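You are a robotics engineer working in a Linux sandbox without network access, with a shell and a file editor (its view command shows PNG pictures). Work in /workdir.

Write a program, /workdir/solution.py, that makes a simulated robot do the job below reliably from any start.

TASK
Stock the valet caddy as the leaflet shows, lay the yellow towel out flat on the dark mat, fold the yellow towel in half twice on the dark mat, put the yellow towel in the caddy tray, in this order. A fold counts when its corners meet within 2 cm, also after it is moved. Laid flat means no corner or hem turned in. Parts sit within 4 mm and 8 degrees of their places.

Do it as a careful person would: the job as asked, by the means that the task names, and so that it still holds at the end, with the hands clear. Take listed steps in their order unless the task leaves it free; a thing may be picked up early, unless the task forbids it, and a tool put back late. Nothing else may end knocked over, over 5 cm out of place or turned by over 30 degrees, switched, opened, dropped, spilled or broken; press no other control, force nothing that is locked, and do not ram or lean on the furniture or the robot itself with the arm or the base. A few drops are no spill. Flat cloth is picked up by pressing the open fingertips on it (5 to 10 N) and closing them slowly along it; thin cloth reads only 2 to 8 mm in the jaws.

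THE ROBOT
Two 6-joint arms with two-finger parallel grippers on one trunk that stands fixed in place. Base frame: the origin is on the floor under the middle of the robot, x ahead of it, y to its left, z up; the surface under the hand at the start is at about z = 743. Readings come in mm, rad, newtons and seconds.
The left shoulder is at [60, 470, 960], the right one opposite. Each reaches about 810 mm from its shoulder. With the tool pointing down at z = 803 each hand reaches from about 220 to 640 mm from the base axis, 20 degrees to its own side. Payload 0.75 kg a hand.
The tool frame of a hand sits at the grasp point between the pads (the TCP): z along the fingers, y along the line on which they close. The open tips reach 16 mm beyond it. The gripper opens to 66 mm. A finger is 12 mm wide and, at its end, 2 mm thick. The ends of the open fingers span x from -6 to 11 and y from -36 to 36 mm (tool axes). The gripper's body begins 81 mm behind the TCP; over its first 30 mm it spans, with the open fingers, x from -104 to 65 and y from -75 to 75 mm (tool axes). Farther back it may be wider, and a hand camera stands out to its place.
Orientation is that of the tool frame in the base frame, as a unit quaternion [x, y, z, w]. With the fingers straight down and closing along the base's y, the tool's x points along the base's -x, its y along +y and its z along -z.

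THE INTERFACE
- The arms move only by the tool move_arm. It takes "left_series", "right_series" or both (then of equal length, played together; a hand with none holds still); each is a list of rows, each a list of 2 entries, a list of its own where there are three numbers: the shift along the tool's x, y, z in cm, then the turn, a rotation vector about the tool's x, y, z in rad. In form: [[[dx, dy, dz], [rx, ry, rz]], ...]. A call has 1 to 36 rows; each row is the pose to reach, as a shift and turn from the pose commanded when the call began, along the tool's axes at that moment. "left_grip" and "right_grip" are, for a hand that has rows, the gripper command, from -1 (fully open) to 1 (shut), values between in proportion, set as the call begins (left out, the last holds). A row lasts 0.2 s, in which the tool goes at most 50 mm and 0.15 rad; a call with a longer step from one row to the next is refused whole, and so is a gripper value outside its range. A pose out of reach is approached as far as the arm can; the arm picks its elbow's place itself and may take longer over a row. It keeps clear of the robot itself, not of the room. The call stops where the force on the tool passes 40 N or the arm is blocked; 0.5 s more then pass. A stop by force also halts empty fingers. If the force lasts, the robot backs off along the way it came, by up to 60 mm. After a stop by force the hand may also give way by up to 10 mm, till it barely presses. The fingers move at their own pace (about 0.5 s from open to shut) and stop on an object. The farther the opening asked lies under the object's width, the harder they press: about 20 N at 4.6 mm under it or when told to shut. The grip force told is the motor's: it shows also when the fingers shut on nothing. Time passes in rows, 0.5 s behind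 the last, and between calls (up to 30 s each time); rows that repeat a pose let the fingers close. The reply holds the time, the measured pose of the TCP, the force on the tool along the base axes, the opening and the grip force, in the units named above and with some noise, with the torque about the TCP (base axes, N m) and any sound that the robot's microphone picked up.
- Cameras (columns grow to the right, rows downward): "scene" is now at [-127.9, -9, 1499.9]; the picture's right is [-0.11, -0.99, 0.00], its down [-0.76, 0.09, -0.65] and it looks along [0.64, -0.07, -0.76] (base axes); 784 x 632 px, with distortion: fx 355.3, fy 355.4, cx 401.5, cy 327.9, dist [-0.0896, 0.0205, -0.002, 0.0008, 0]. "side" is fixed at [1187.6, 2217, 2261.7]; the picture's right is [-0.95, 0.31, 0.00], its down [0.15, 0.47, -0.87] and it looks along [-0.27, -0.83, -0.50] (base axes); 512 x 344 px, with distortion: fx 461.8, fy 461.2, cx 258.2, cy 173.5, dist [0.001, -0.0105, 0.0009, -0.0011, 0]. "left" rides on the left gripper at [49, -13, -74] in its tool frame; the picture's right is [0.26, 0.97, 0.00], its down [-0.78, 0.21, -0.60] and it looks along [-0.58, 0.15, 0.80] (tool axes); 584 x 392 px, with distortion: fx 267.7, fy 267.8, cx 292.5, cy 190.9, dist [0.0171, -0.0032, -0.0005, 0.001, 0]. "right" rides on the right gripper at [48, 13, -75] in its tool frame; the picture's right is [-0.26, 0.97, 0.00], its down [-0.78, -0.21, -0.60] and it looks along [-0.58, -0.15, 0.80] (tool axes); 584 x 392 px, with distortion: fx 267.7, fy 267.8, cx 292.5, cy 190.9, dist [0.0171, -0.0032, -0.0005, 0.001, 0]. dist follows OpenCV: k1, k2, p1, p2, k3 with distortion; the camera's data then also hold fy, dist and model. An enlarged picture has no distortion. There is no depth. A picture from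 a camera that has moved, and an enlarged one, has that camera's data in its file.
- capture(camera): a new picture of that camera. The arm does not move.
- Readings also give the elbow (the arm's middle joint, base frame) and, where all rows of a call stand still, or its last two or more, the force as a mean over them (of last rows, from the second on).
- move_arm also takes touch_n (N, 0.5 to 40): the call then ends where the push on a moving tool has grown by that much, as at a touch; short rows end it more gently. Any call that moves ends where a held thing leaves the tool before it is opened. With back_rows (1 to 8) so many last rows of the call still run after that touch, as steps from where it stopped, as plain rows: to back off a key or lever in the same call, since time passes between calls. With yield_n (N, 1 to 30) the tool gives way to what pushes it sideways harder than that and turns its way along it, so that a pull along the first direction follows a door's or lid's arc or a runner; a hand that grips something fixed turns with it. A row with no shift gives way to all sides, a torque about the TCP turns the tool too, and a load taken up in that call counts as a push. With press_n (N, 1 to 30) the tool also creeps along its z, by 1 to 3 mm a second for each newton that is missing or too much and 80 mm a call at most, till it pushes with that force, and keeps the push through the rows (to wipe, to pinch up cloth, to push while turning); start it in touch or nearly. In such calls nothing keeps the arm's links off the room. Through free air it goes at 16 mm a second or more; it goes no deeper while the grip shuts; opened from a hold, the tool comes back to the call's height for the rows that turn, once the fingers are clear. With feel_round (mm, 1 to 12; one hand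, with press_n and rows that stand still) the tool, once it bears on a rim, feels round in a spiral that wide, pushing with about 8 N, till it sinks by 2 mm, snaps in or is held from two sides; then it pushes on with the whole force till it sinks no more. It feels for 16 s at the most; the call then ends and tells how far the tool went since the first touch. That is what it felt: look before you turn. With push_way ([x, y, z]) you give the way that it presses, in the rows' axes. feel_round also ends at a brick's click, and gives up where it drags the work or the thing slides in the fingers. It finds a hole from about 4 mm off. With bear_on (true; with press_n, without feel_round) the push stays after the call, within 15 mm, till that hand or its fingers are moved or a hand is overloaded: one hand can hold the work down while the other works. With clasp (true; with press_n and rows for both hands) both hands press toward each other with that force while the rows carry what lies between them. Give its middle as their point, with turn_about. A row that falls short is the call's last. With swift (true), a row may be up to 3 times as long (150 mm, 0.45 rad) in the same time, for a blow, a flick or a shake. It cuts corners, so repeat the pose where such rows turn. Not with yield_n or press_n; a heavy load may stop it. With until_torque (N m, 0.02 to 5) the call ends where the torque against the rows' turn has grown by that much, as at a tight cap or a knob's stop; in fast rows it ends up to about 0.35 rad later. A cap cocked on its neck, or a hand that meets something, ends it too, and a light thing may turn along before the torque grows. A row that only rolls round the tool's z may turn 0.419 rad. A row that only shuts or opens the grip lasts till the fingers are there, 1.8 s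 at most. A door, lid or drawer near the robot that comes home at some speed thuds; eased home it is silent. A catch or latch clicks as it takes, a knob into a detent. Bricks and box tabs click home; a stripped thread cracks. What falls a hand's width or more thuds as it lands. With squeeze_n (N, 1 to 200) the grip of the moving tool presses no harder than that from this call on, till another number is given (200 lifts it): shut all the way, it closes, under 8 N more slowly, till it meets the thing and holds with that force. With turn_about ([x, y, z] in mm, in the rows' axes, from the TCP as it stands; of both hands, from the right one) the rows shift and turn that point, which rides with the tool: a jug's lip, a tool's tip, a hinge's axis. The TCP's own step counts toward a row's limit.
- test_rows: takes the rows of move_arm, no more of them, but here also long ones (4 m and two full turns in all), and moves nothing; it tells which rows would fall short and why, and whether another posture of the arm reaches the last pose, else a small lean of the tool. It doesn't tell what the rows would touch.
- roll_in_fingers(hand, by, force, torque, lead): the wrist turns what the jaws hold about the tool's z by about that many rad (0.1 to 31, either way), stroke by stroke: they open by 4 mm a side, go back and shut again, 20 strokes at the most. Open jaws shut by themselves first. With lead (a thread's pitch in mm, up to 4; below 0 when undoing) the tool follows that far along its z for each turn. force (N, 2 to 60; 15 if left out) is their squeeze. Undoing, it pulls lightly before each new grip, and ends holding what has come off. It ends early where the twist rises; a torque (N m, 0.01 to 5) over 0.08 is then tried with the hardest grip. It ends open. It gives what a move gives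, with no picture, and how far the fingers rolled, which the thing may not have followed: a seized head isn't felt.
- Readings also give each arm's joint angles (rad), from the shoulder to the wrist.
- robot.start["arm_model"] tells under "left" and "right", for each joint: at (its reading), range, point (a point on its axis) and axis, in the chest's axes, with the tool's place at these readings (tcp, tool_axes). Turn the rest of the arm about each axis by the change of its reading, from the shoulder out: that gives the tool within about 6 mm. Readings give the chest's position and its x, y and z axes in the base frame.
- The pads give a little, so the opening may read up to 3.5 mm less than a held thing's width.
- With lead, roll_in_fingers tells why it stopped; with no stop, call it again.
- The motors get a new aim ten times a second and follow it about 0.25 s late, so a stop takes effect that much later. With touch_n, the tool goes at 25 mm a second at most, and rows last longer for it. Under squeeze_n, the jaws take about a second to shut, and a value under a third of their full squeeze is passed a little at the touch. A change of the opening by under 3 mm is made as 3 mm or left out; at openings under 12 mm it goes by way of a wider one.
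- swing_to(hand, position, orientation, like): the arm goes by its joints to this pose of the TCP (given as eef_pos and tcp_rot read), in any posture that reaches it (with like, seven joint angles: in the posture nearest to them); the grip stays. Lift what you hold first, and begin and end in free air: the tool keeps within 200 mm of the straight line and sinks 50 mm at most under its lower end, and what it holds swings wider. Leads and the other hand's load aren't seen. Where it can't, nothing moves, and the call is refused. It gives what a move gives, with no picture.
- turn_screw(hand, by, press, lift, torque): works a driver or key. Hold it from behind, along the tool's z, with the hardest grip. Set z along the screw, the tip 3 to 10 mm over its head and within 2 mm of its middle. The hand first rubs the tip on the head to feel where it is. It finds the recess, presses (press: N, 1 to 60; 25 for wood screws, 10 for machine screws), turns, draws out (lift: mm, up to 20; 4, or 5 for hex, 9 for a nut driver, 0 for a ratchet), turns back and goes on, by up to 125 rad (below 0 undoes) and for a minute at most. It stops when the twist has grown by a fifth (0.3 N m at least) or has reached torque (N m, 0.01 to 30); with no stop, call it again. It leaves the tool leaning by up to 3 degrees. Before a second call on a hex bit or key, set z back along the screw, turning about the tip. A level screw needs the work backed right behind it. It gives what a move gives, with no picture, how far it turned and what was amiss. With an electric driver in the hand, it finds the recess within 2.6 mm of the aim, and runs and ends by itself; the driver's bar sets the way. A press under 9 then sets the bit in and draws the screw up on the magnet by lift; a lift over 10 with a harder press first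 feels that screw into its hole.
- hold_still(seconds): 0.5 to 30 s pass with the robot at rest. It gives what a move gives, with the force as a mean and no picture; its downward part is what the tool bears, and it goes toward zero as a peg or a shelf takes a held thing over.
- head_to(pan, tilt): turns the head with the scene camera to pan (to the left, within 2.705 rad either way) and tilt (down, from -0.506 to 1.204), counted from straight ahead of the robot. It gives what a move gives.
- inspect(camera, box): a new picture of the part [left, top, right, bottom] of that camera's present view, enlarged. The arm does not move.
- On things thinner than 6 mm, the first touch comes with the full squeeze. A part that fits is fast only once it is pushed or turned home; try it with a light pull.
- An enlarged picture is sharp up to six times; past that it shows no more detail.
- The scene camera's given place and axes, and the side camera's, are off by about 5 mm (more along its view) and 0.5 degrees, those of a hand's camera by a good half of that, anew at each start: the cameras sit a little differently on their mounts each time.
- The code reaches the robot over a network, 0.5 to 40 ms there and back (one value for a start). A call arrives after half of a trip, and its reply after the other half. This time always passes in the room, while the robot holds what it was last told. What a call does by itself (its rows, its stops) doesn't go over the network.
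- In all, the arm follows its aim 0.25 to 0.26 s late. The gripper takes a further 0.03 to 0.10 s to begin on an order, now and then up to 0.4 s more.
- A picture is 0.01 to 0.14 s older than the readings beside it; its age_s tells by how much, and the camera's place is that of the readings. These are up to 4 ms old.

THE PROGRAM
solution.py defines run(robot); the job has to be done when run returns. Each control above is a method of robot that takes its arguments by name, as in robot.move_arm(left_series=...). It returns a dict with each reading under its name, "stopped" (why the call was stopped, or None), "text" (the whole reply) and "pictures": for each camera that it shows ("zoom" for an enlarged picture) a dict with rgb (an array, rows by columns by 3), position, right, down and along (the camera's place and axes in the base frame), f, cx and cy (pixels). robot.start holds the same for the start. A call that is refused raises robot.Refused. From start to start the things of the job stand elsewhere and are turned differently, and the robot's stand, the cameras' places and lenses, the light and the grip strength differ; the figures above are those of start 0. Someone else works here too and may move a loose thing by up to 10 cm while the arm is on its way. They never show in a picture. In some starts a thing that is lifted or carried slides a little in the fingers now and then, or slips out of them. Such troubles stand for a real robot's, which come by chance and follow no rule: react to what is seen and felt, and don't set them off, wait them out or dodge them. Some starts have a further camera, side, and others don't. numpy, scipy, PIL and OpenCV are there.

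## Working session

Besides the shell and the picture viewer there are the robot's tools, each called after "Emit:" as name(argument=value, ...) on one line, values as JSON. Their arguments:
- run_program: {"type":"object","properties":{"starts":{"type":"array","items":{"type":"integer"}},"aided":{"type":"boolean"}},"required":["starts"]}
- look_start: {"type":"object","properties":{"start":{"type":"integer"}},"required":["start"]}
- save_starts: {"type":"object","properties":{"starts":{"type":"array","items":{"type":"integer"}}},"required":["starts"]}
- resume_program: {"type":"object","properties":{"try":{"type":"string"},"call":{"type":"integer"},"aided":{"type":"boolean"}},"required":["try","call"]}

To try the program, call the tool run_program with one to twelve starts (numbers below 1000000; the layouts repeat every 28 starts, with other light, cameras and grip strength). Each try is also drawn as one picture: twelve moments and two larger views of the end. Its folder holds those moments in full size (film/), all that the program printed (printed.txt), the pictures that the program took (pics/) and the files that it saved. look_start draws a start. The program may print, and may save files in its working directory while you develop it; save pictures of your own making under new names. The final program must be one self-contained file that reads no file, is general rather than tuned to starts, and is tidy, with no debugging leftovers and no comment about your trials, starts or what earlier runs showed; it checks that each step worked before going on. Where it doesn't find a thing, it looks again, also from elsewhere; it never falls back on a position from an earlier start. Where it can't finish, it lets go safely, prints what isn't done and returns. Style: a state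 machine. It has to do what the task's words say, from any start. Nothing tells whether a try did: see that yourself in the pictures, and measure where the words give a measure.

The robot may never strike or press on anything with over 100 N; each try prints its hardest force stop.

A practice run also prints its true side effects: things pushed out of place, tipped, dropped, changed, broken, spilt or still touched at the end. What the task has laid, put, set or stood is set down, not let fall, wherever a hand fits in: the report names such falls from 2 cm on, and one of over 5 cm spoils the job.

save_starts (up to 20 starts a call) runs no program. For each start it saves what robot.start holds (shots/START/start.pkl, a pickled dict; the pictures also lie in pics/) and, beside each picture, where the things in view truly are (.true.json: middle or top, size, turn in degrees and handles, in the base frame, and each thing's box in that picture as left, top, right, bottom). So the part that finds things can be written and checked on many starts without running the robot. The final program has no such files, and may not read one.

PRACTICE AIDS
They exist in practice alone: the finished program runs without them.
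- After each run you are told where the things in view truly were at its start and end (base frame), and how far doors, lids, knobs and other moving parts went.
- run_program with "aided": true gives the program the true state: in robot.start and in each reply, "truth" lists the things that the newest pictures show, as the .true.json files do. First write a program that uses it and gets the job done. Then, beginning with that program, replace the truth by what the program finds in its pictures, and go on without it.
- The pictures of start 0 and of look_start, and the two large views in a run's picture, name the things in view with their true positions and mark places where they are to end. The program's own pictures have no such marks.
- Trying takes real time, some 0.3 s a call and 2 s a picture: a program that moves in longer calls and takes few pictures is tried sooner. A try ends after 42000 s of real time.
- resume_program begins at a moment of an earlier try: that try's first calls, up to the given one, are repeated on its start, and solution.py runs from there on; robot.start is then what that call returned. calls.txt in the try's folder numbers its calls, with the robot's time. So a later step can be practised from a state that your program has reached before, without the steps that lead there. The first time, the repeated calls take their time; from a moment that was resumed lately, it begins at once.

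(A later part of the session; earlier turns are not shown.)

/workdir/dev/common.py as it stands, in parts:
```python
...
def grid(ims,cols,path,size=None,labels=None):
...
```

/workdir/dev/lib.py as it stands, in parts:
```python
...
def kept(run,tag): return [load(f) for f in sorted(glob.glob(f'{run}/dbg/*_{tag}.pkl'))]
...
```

View /workdir/view/a.png

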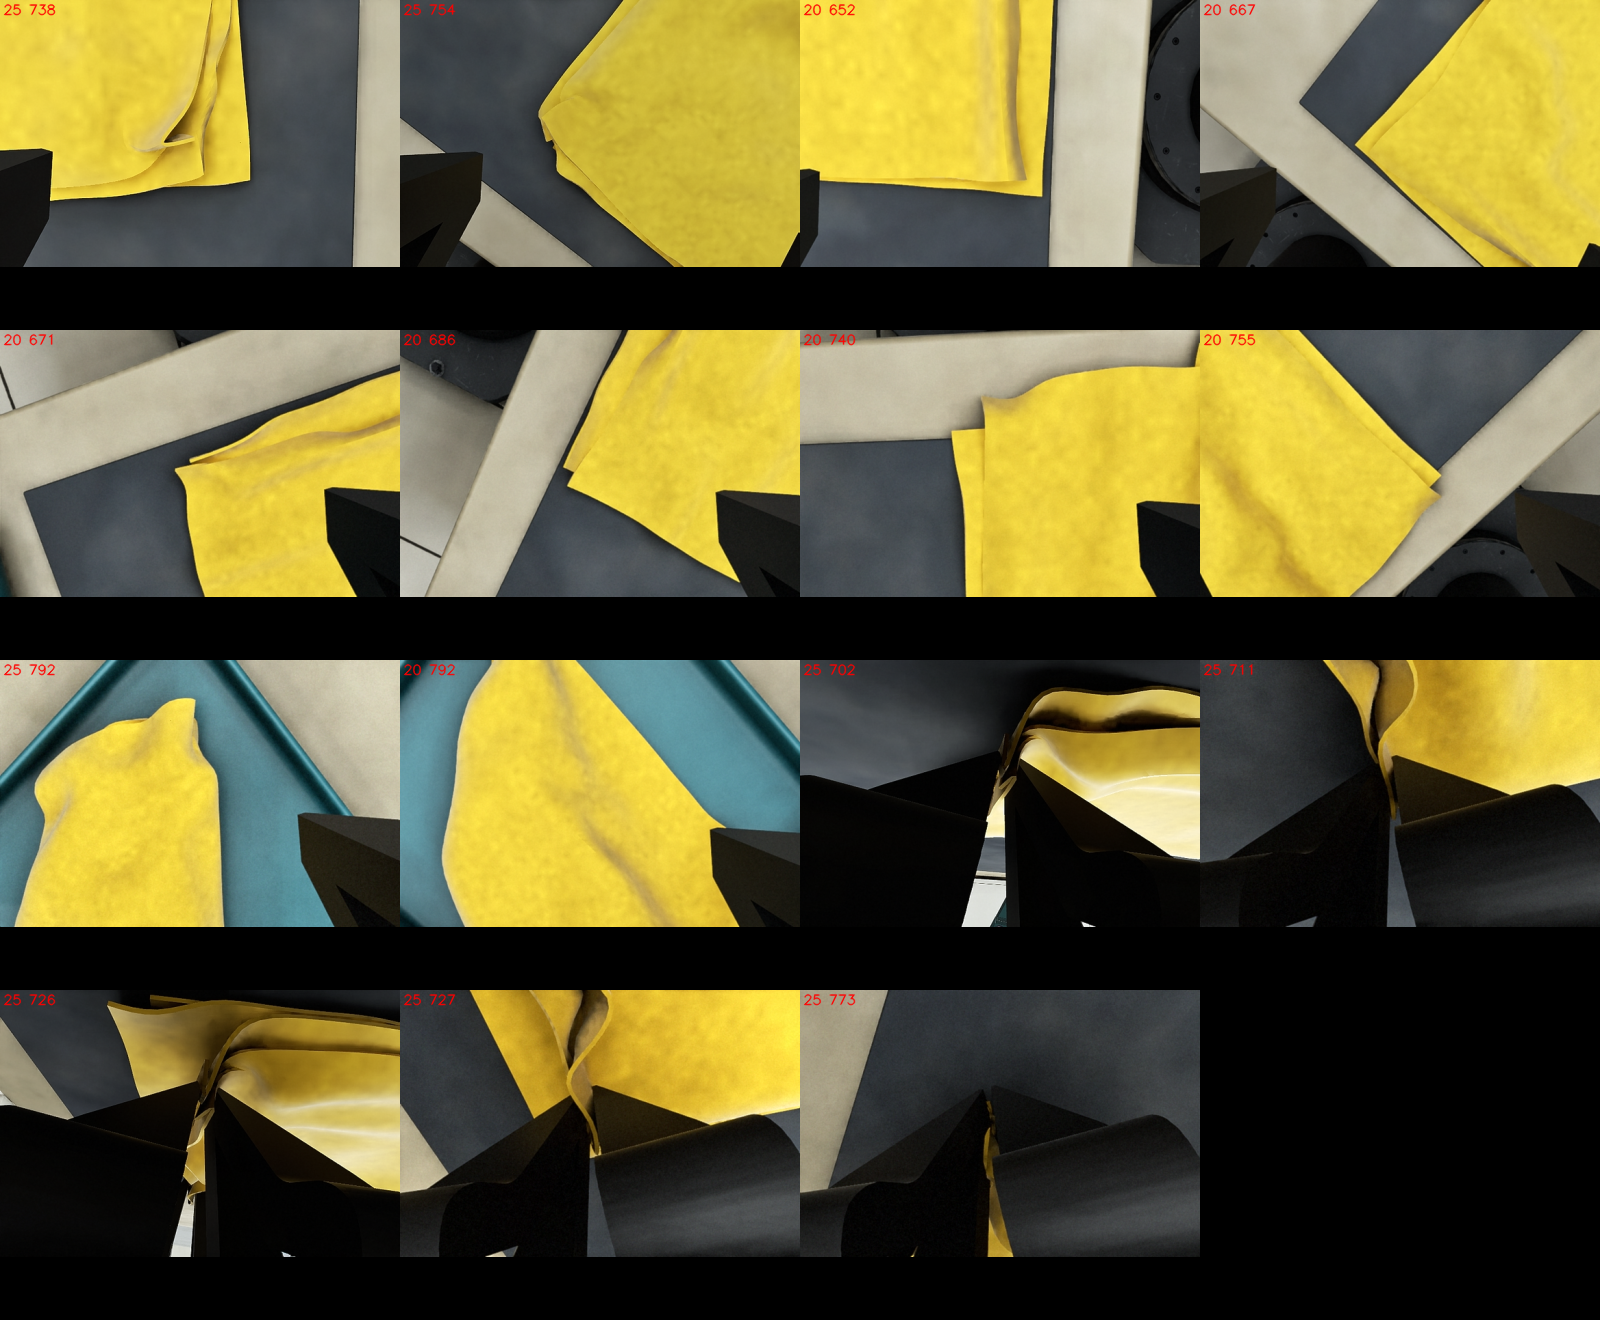

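```bash
cd /workdir && grep -h "scooped" runs/047_*/log.txt | awk '{print $6,$7}' | tr '\n' ' ' | cut -c1-2600; echo; sed -n '/== FOLD_ONCE/,/== CHECK/p' runs/047_start25/log.txt | cut -c1-200 | grep -v SAVED | head -120
```

```text
[-3.87,1.16] 2.40 [-4.67,1.04] 2.00 [-3.08,2.23] 2.00 [0.17,-1.54] 2.40 [-0.79,1.47] 2.30 [-2.98,1.15] 2.30 [-0.33,1.18] 2.30 [1.82,-0.81] 2.30 [3.01,-0.74] 1.90 [-0.7,-4.04] 1.50 [1.15,1.34] 2.50 [-1.61,-2.86] 1.90 [-0.96,1.49] 1.90 [-2.82,-0.71] 2.40 [4.01,-1.44] 2.50 [2.4,1.41] 2.30 [4.88,-2.6] 2.30 [1.28,-2.12] 2.40 [-1.07,-0.77] 9.10 [-2.8,-2.98] 3.10 [1.52,1.54] 2.60 [4.1,0.96] 2.30 [0.28,2.01] 2.60 [2.24,-0.81] 2.30 [-3.62,0.78] 1.80 [-2.88,-1.82] 2.10 [0.93,3.32] 2.30 [0.8,-1.61] 2.30 [-1.8,2.67] 2.40 [1.75,2.54] 2.60 [-3.84,1.43] 2.00 [-2.19,1.51] 1.90 [-0.3,1.13] 2.40 [-1.6,-3.26] 2.40 [-0.74,3.52] 3.40 [1.9,4.93] 3.20 [-2.51,1.04] 2.20 [-2.06,-2.4] 2.40 [-0.78,3.36] 1.90 [1.17,1.64] 2.40 [-1.72,0.01] 1.90 [-2.85,3.9] 2.40 [3.19,-1.57] 2.40 [1.75,-0.21] 2.40 [-2.45,0.52] 2.50 [-1.9,-1.83] 1.90 [2.98,0.05] 1.90 [0.51,-2.34] 2.20 [-0.4,2.27] 1.90 [-3.23,0.96] 2.50 [3.77,-1.05] 2.50 [1.65,-2.99] 2.50 [2.39,1.1] 2.00 [-0.66,1.14] 2.20 [0.12,0.94] 2.00 [-1.66,-1.62] 2.60 [4.27,-1.3] 1.80 [-1.94,-2.23] 2.00 [2.2,18.1] 30.80 [4.3,15.2] 32.80 [0.22,-1.02] 2.30 [-1.61,0.33] 2.30 [0.6,5.0] 2.30 [-0.62,-2.85] 2.30 [0.09,2.11] 2.30 [0.76,-3.07] 2.70 [-0.73,2.08] 2.30 [0.59,-2.32] 2.40 [1.4,-2.85] 1.90 [-0.55,4.56] 2.20 [1.96,1.28] 1.90 [-1.07,0.91] 9.40 [0.55,-2.56] 2.40 [4.47,-3.33] 1.90 [2.01,2.21] 2.40 

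[641 1043s 1668r] == FOLD_ONCE
[645 1053s 1676r]   down [-0.1,0.0,18.6] [0.5,5.3]
[646 1054s 1677r]   down [1.0,-0.9,11.3] [4.81,0.6]
[647 1055s 1679r]   down [-0.51,0.84,2.25] [3.46,4.64]
[648 1057s 1684r]   pressed [269.2,185.4,744.5] [2.9,-4.5,3.8]
[649 1059s 1690r]   pressed [269.3,185.3,744.5] [0.0,-0.2,12.2]
[650 1061s 1700r]   pinched [286.3,186.4,745.0] 2.40
[652 1062s 1703r]   scooped [288.5,185.4] [-0.3,1.13] 2.40
[655 1069s 1720r]   down [-1.3,0.0,19.1] [-2.65,-3.48]
[656 1070s 1724r]   down [1.6,0.7,11.4] [-1.25,4.77]
[657 1071s 1727r]   down [-1.03,-1.73,1.34] [-3.16,-1.71]
[658 1073s 1732r]   pressed [268.4,-82.7,744.9] [0.9,0.3,13.8]
[659 1075s 1739r]   pinched [284.2,-83.7,745.4] 2.40
[661 1076s 1742r]   scooped [287.4,-82.8] [-1.6,-3.26] 2.40
[664 1083s 1762r]   stretch 278.08 12.38
[665 1084s 1765r]   stretch 280.86 15.19
[666 1084s 1767r]   stretch 283.25 17.82
[668 1086s 1774r] TOWEL hangf [[268.0,240.0,775.0],[285.0,-61.0,778.0],[252.0,-78.0,1067.0],[254.0,241.0,1066.0]] open 0.06 top 1077.00 {}
[668 1086s 1774r] FOLD hung [301.0,432.0,291.0,291.0,418.0,319.0] 280.92 [28.6,-25.1] [28.4,24.2]
[671 1092s 1795r] TOWEL drawn [[290.0,232.0,744.0],[305.0,-64.0,744.0],[453.0,-77.0,877.0],[454.0,240.0,869.0]] open 0.57 top 886.00 {}
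[674 1092s 1797r]   meet [right,[-14.6,3.6]]
[676 1097s 1815r]   placed [0.04,0.6,-0.75] [-0.49,-2.35,-3.81]
[677 1098s 1820r]   placed [-0.94,0.66,-0.74] [-1.36,-2.1,-2.62]
[678 1098s 1821r] TOWEL placed [[290.0,232.0,744.0],[305.0,-64.0,744.0],[307.0,-71.0,752.0],[304.0,244.0,751.0]] open 0.49 top 767.00 {}
[678 1098s 1821r] tips [311.3,228.4,751.1] [316.9,-51.5,749.2] [0.01,0.0] [0.0,-0.01]
[691 1119s 1847r] TOWEL rough [[289.0,232.0,744.0],[304.0,-64.0,744.0],[300.0,-65.0,750.0],[310.0,249.0,745.0]] open 0.51 top 763.00 {}
[691 1119s 1847r] FOLD rough [296.0,297.0,27.0,7.0,313.0,314.0]
[691 1119s 1847r] measures [366.1,86.4] 0.01 [0.7,16.6,-6.2,-4.2] rag 23.57 area 0.53
[692 1119s 1848r] TOWEL fold1 [[289.0,232.0,744.0],[304.0,-64.0,744.0],[300.0,-65.0,750.0],[310.0,249.0,745.0]] open 0.51 top 763.00 {}
[692 1119s 1848r] FOLD1 [296.0,297.0,27.0,7.0,313.0,314.0]
[692 1119s 1848r] == FOLD_AGAIN
[696 1129s 1857r]   down [0.4,-0.7,22.7] [-3.2,-6.7]
[697 1130s 1859r]   down [0.9,-0.4,8.1] [-1.6,-7.9]
[698 1132s 1863r]   down [0.64,0.67,1.45] [1.1,-5.9]
[699 1133s 1867r]   pressed [314.6,-67.2,751.2] [-3.3,11.8,11.4]
[700 1135s 1874r]   pinched [314.7,-53.5,752.0] 3.60
[702 1136s 1878r]   scooped [316.5,-49.0] [-0.74,3.52] 3.40
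[705 1143s 1900r]   down [2.4,0.3,21.1] [3.79,-0.54]
[706 1144s 1904r]   down [-1.0,0.3,10.6] [0.56,0.66]
[707 1145s 1907r]   down [-1.53,0.13,1.82] [-6.9,0.5]
[708 1147s 1912r]   pressed [418.0,-65.1,746.6] [-13.6,-12.3,10.5]
[709 1149s 1919r]   pinched [422.8,-41.2,746.1] 3.10
[711 1150s 1924r]   scooped [417.7,-46.1] [1.9,4.93] 3.20
[715 1162s 1968r] TOWEL hangf [[258.0,82.0,779.0],[258.0,71.0,1069.0],[257.0,57.0,1080.0],[260.0,58.0,770.0]] open 0.05 top 1089.00 {}
[715 1162s 1968r] FOLD hung [290.0,302.0,26.0,18.0,299.0,310.0] 102.44 [28.2,-28.7] [29.4,27.3]
[718 1167s 1988r] TOWEL drawn [[275.0,60.0,758.0],[462.0,64.0,858.0],[461.0,50.0,869.0],[285.0,55.0,756.0]] open 0.31 top 885.00 {}
[721 1167s 1990r]   meet [right,[-29.1,-13.7]]
[723 1173s 2011r]   placed [0.5,-1.26,1.67] [-0.4,-1.8,-6.1]
[724 1174s 2016r]   placed [-0.12,-0.88,0.31] [-0.69,-2.18,0.51]
[725 1174s 2017r] TOWEL placed [[275.0,61.0,750.0],[302.0,52.0,755.0],[301.0,37.0,766.0],[284.0,60.0,746.0]] open 0.26 top 773.00 {}
[725 1174s 2017r] tips [300.9,32.3,760.8] [304.6,-66.4,756.1] [-0.08,-0.64] [0.01,0.0]
[735 1190s 2041r] TOWEL rough [[275.0,61.0,746.0],[296.0,52.0,749.0],[293.0,46.0,764.0],[284.0,60.0,745.0]] open 0.26 top 771.00 {}
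[735 1190s 2041r] FOLD rough [23.0,30.0,9.0,16.0,15.0,25.0]
[735 1190s 2041r] measures [357.0,-10.2] 0.03 [5.1,-3.5,-7.8,2.9] rag 9.77 area 0.27
[741 1202s 2053r]   down [0.0,-0.4,21.1] [0.7,-6.6]
[742 1204s 2057r]   down [-0.1,-0.3,10.0] [-1.3,-5.3]
[743 1205s 2061r]   down [-0.26,0.09,3.82] [-0.9,-5.0]
[744 1206s 2069r]   pressed [318.6,17.4,747.2] [-2.2,1.6,9.6]
[745 1208s 2078r]   pressed [318.6,17.4,747.2] [-1.6,3.9,10.0]
[746 1209s 2084r]   smooth [44.5,-45.5,747.2] 12.40 [4.9,-9.5,8.7]
[747 1210s 2090r]   smooth [41.6,-41.9,747.6] 25.70 [7.6,-11.4,7.9]
[748 1212s 2097r]   smooth [38.2,-37.2,747.9] 38.40 [8.2,-12.6,8.7]
[749 1213s 2104r]   smooth [34.0,-32.5,748.0] 51.20 [7.0,-10.6,7.7]
[750 1214s 2111r]   smooth [29.7,-27.1,748.0] 65.50 [8.3,-11.5,9.1]
[759 1228s 2128r] measures [342.5,-1.8] -0.02 [6.4,16.9,-5.2,2.6] rag 22.40 area 0.28
[760 1228s 2129r] TOWEL fold2 [[271.0,66.0,744.0],[283.0,69.0,746.0],[272.0,69.0,754.0],[284.0,60.0,744.0]] open 0.27 top 772.00 {}
[760 1228s 2129r] FOLD2 [13.0,10.0,14.0,14.0,9.0,18.0]
[760 1228s 2129r] == STOW
[762 1231s 2132r] caddy 0.47 [514.2,-364.0]
[764 1233s 2135r] caddy contrast 0.28
[764 1233s 2135r] VARIANT stow 0
[767 1240s 2141r]   down [-0.4,-1.1,18.7] [1.5,-9.5]
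[768 1242s 2142r]   down [-0.7,1.8,12.1] [-1.3,-6.1]
[769 1243s 2143r]   down [-0.35,0.47,2.34] [-0.42,2.77]
[770 1245s 2145r]   pressed [279.0,68.6,744.8] [0.1,-0.2,10.6]
[771 1250s 2162r]   pinched [279.7,67.9,745.0] 2.70
[774 1250s 2166r] TOWEL held3 [[276.0,68.0,755.0],[281.0,63.0,752.0],[281.0,60.0,777.0],[284.0,59.0,747.0]] open 0.23 top 780.00 {}
[774 1250s 2166r] FOLD held [8.0,24.0,14.0,25.0,7.0,30.0] 2.70
[776 1256s 2183r] TOWEL hang4 [[326.0,8.0,1094.0],[331.0,5.0,1090.0],[326.0,-3.0,1113.0],[352.0,79.0,851.0]] open 0.12 top 1115.00 {}
[776 1256s 2183r] FOLD hung [7.0,22.0,254.0,25.0,251.0,276.0] 2.70
[782 1269s 2234r] TOWEL in [[421.0,-473.0,762.0],[424.0,-470.0,759.0],[429.0,-469.0,784.0],[516.0,-344.0,745.0]] open 0.20 top 797.00 {}
[782 1269s 2234r] FOLD in [5.0,24.0,161.0,26.0,157.0,157.0]
[784 1272s 2242r] == CHECK_TRAY
```

```bash
cd /workdir && python3 dev/tl.py 047 19 0 | cut -c1-220; grep -E "corner \[|tip \[|TOWEL kite" runs/047_start19/log.txt | cut -c1-230; cat dev/vs.py dev/vout.py
```

```text
===== 19 [435.0,-14.8]
357:FIND_TOWEL open 0.29 top 801 z[741,757,761,741] 364:DRAW_OUT 377:DOUBLE 409:TAKE_SECOND 422:OPEN_OUT 
441:FIND_TOWEL open 0.98 top 752 z[752,752,748,744] M0.03 [-8,0.1,-4.1,-6.7] rag 7.15 area 1.02 M0.03 [-8,0.1,-4.1,-6.7] rag 7.15 area 1.02 
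451:FOLD_ONCE FOLD hung [298,439,289,309,421,322] 281.98 [28.7,-25.4] [29.3,26.2] FOLD rough [312,333,23,31,289,310] M0.01 [-5.3,17.1,1.4,-5.1] rag 26.17 area 0.53 FOLD1 [312,333,23,31,289,310] 
501:FOLD_AGAIN TROUBLE the right hand does not reach the towel 
502:FIND_TOWEL open 0.51 top 763 z[744,744,746,746] M0.01 [-162.1,15.8,-155.9,-5.5] rag 26.16 area 0.53 511:DRAW_OUT 526:DOUBLE TROUBLE the towel is not held by a corner 
532:FIND_TOWEL open 0.29 top 779 z[746,744,746,741] M0.09 [-223.7,-95.7,-161.2,45.9] rag 53.17 area 0.29 538:DRAW_OUT 553:DOUBLE TROUBLE the towel is not held by a corner 
559:FIND_TOWEL open 0.29 top 781 z[744,754,741,744] M-0.08 [-217.2,-19.2,-227.4,5.5] rag 20.10 area 0.30 565:DRAW_OUT 578:DOUBLE TROUBLE the towel is not held by a corner 
584:FIND_TOWEL open 0.36 top 779 z[741,744,745,755] M0.34 [-147.5,-85.4,-204.3,6.3] rag 27.38 area 0.36 590:DRAW_OUT 603:DOUBLE TROUBLE the towel is not held by a corner 
609:FIND_TOWEL open 0.43 top 777 z[744,753,741,744] M-0.46 [-113.8,10.8,-128.9,-33.1] rag 59.25 area 0.44
===== 0 [482.7,-109.2]
351:FIND_TOWEL open 0.25 top 803 z[741,741,757,741] 358:DRAW_OUT 371:DOUBLE 402:TAKE_SECOND 416:OPEN_OUT 
439:FIND_TOWEL open 0.76 top 765 z[745,750,741,747] M0.05 [-22,-35.3,-14.6,-74.2] rag 12.60 area 0.80 449:DRAW_OUT 463:DOUBLE 496:TAKE_SECOND 509:OPEN_OUT 
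527:FIND_TOWEL open 0.49 top 776 z[744,776,741,741] 536:DRAW_OUT 550:DOUBLE 583:TAKE_SECOND 597:OPEN_OUT 
618:FIND_TOWEL open 0.82 top 764 z[755,744,741,744] M0.07 [-56.5,-43.8,-14.3,-16.7] rag 36.67 area 0.85
[364 561s 634r] corner [421.9,364.0] 0.54 [0.13,0.01,0.52,0.00] [85.0,91.9] -1.19 -1.17
[377 596s 724r] TOWEL kite [[319.0,147.0,744.0],[344.0,-37.0,745.0],[310.0,80.0,753.0],[329.0,371.0,743.0]] open 0.43 top 780.00 {}
[381 601s 741r] tip [343.5,-39.8] 382.51 [-0.04,1.0] [[[343.6,-42.9],0.44,[99.2,129.0]]]
[511 821s 1313r] corner [435.2,110.8] 0.89 [0.07,0.15,0.87,0.00] [147.2,320.6] -3.03 0.68
[526 858s 1413r] TOWEL kite [[365.0,305.0,748.0],[348.0,50.0,744.0],[270.0,99.0,747.0],[298.0,273.0,741.0]] open 0.28 top 779.00 {}
[530 864s 1434r] tip [351.2,48.1] 298.45 [0.03,1.0] [[[348.1,45.7],3.63,[58.4,44.1]]]
[538 875s 1450r] corner [348.9,44.4] 1.66 [0.23,0.19,1.63,0.00] [58.9,39.3] 0.47 -2.83
[553 913s 1555r] TOWEL kite [[298.0,92.0,744.0],[286.0,305.0,754.0],[391.0,366.0,743.0],[370.0,81.0,744.0]] open 0.28 top 781.00 {}
[557 918s 1578r] tip [329.5,59.0] 288.44 [-0.06,1.0] [[[371.1,79.9],3.74,[71.5,29.0]]]
[565 930s 1595r] corner [282.7,51.5] 1.62 [0.24,1.21,1.04,0.00] [39.5,190.1] 0.13 -2.49
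[578 963s 1740r] TOWEL kite [[328.0,359.0,769.0],[354.0,122.0,744.0],[308.0,79.0,745.0],[289.0,276.0,759.0]] open 0.32 top 803.00 {}
[582 969s 1768r] tip [312.0,76.0] 270.81 [0.71,0.71] [[[423.1,98.1],0.80,[88.6,109.4]]]
[590 979s 1786r] corner [422.2,98.3] 1.03 [0.77,0.01,0.68,0.00] [245.0,93.1] -1.26 2.05
[603 1010s 1876r] TOWEL kite [[325.0,92.0,744.0],[351.0,297.0,753.0],[352.0,249.0,741.0],[290.0,21.0,744.0]] open 0.41 top 781.00 {}
[607 1016s 1893r] tip [289.1,19.4] 328.72 [-0.04,1.0] [[[290.6,16.7],0.50,[178.3,94.0]]]
"""vs.py RUN cols size mm start:call,call ... : top views of the scans nearest after those calls"""
from vout import *
n,cols,sz,mm=map(int,sys.argv[1:5]); ims=[];lab=[]
for a in sys.argv[5:]:
    s,cs=a.split(':'); ks=kept(f'/workdir/runs/{n:03d}_start{s}','scan')
    for c in map(int,cs.split(',')):
        k=next(k for k in ks if k['n']>=c); im,o=draw(k['obj'],k['around'],k['truth'] if 'yellow towel' in k['truth'] else None,mm,marks=False); ims.append(im); lab.append(f"{s} n{k['n']}")
grid(ims,cols,'/workdir/view/a.png',size=(sz,sz),labels=lab)
from lib import *
def ortho(views,low,n,z=744.5):
    g=at(plan_grid(low,low+n,1.0),z); tot=np.zeros(g.shape); W=np.zeros(g.shape[:2])
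    for v in views:
        r=g-v.origin; st=-unit(r)[...,2]; w=v.sees(g)*(st>0.6)*(400*st/length(r))**12
        tot+=w[...,None]*v.sample(v.rgb,g); W+=w
    return (tot/(W[...,None]+1e-30)).astype(np.uint8)
def draw(views,around,tr=None,n=520,marks=True):
    o=Outline(views,np.array(around,float)); 
    c=(o.border.min(0)+o.border.max(0))/2 if len(o.border) else np.array(around[:2],float)
    low=np.round(c)-n//2; im=np.ascontiguousarray(ortho(views,low,n)[::-1,::-1])
    px=lambda p:(int(round(n-1-(p[1]-low[1]))),int(round(n-1-(p[0]-low[0]))))
    if marks and len(o.border):
        for p in o.border[::4]: cv2.circle(im,px(p),0,(255,0,0),-1)
        for k in o.corners()[:6]:
            for w,r in zip(k.ways,k.runs): cv2.line(im,px(k.point),px(k.point+w*20),(0,0,255),1)
            cv2.putText(im,'%.1f'%k.flaw,px(k.point-k.inward*22+[-5,12]),0,0.5,(0,255,255),1,cv2.LINE_AA)
    if tr is not None:
        for i,p in enumerate(tr['yellow towel']['own_corners']): cv2.circle(im,px(p),4,(255,0,255),1); cv2.putText(im,'%d:%d'%(i,p[2]-743),px(np.array(p)+[8,-8,0]),0,0.4,(255,255,255),1,cv2.LINE_AA)
    return im,o
if __name__=='__main__':
    n=int(sys.argv[1]); cols=int(sys.argv[2]); sz=int(sys.argv[3]); sel=sys.argv[4].split(',') if len(sys.argv)>4 and sys.argv[4]!='all' else None; which=list(map(int,sys.argv[5].split(','))) if len(sys.argv)>5 else None
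    ims=[];lab=[]
    for r in runs(n):
        s=r.split('start')[-1]
        if sel and s not in sel: continue
        ks=kept(r,'scan')
        for i,k in enumerate(ks):
            if which and i not in which and i-len(ks) not in which: continue
            im,o=draw(k['obj'],k['around'],k['truth'] if 'yellow towel' in k['truth'] else None); ims.append(im); lab.append(f"{s} #{i} n{k['n']} v{len(k['obj'])} a{o.area/SIDE**2:.2f}")
    grid(ims,cols,'/workdir/view/a.png',size=(sz,sz),labels=lab)
```

```bash
cd /workdir/dev && python3 vs.py 47 5 360 520 19:505,535,562,587,612 0:405,442,500,530,586,620 1:393,400,450,457 
```

```text
(no output)
```

View /workdir/view/a.png

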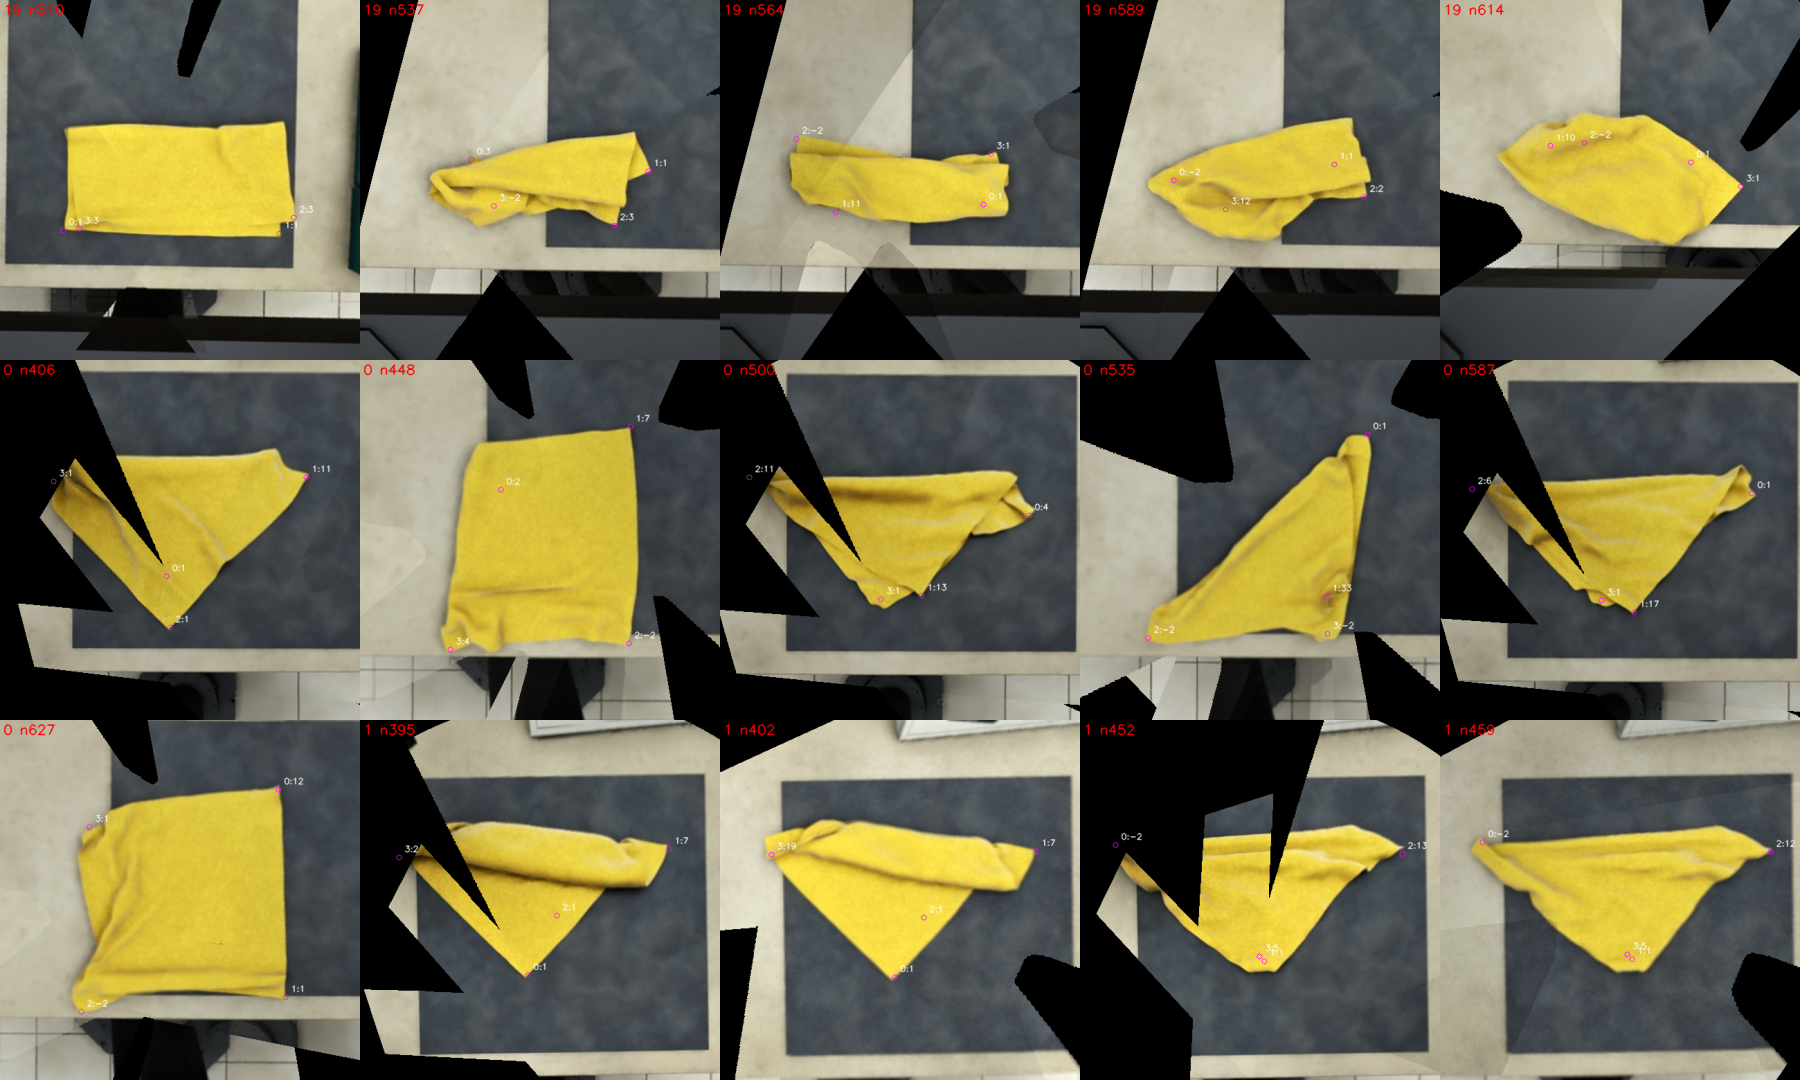

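```bash
cd /workdir/dev && cat > v6.py <<'E'
from vout import *
ims=[];lab=[]
for s,n in ((25,718),(20,718),(25,671)):
    r=f'/workdir/runs/047_start{s}'
    for t in ('p_hangf','p_drawn'):
        k=min(kept(r,t),key=lambda k:abs(k['n']-n)); ims.append(k['obj'].rgb); lab.append(f"{s} {k['n']}")
    k=min(kept(r,'scan'),key=lambda k:abs(k['n']-n-2))
    for v in k['obj']: ims.append(v.rgb); lab.append(f"{s} {k['n']}")
grid(ims,4,'/workdir/view/a.png',size=(450,330),labels=lab)
E
python3 v6.py; grep -B8 -A3 "would meet" ../runs/047_start1/log.txt | cut -c1-220
```

```text
[386 616s 893r]   unpinch [519.7,-148.2,745.5]
[387 617s 899r]   unpinch [519.4,-155.4,745.3]
[388 618s 904r]   unpinch [519.4,-163.0,745.2]
[389 620s 909r]   unpinch [518.6,-170.2,745.7]
[391 622s 915r] TOWEL triangle [[345.0,-5.0,744.0],[527.0,-209.0,750.0],[431.0,-47.0,744.0],[515.0,181.0,745.0]] open 0.43 top 779.00 {}
[391 622s 915r] == TAKE_SECOND
[391 622s 915r] SAVED job
[395 627s 932r] second [[[339.8,-0.8],0.51,[182.5,235.1],237.55]]
[395 627s 933r] TROUBLE the hands would meet
[397 630s 941r] == FIND_TOWEL
[397 630s 941r] SAVED job
[403 638s 952r] TOWEL scan [[345.0,-5.0,744.0],[527.0,-209.0,750.0],[431.0,-47.0,744.0],[522.0,173.0,762.0]] open 0.47 top 776.00 {}
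```

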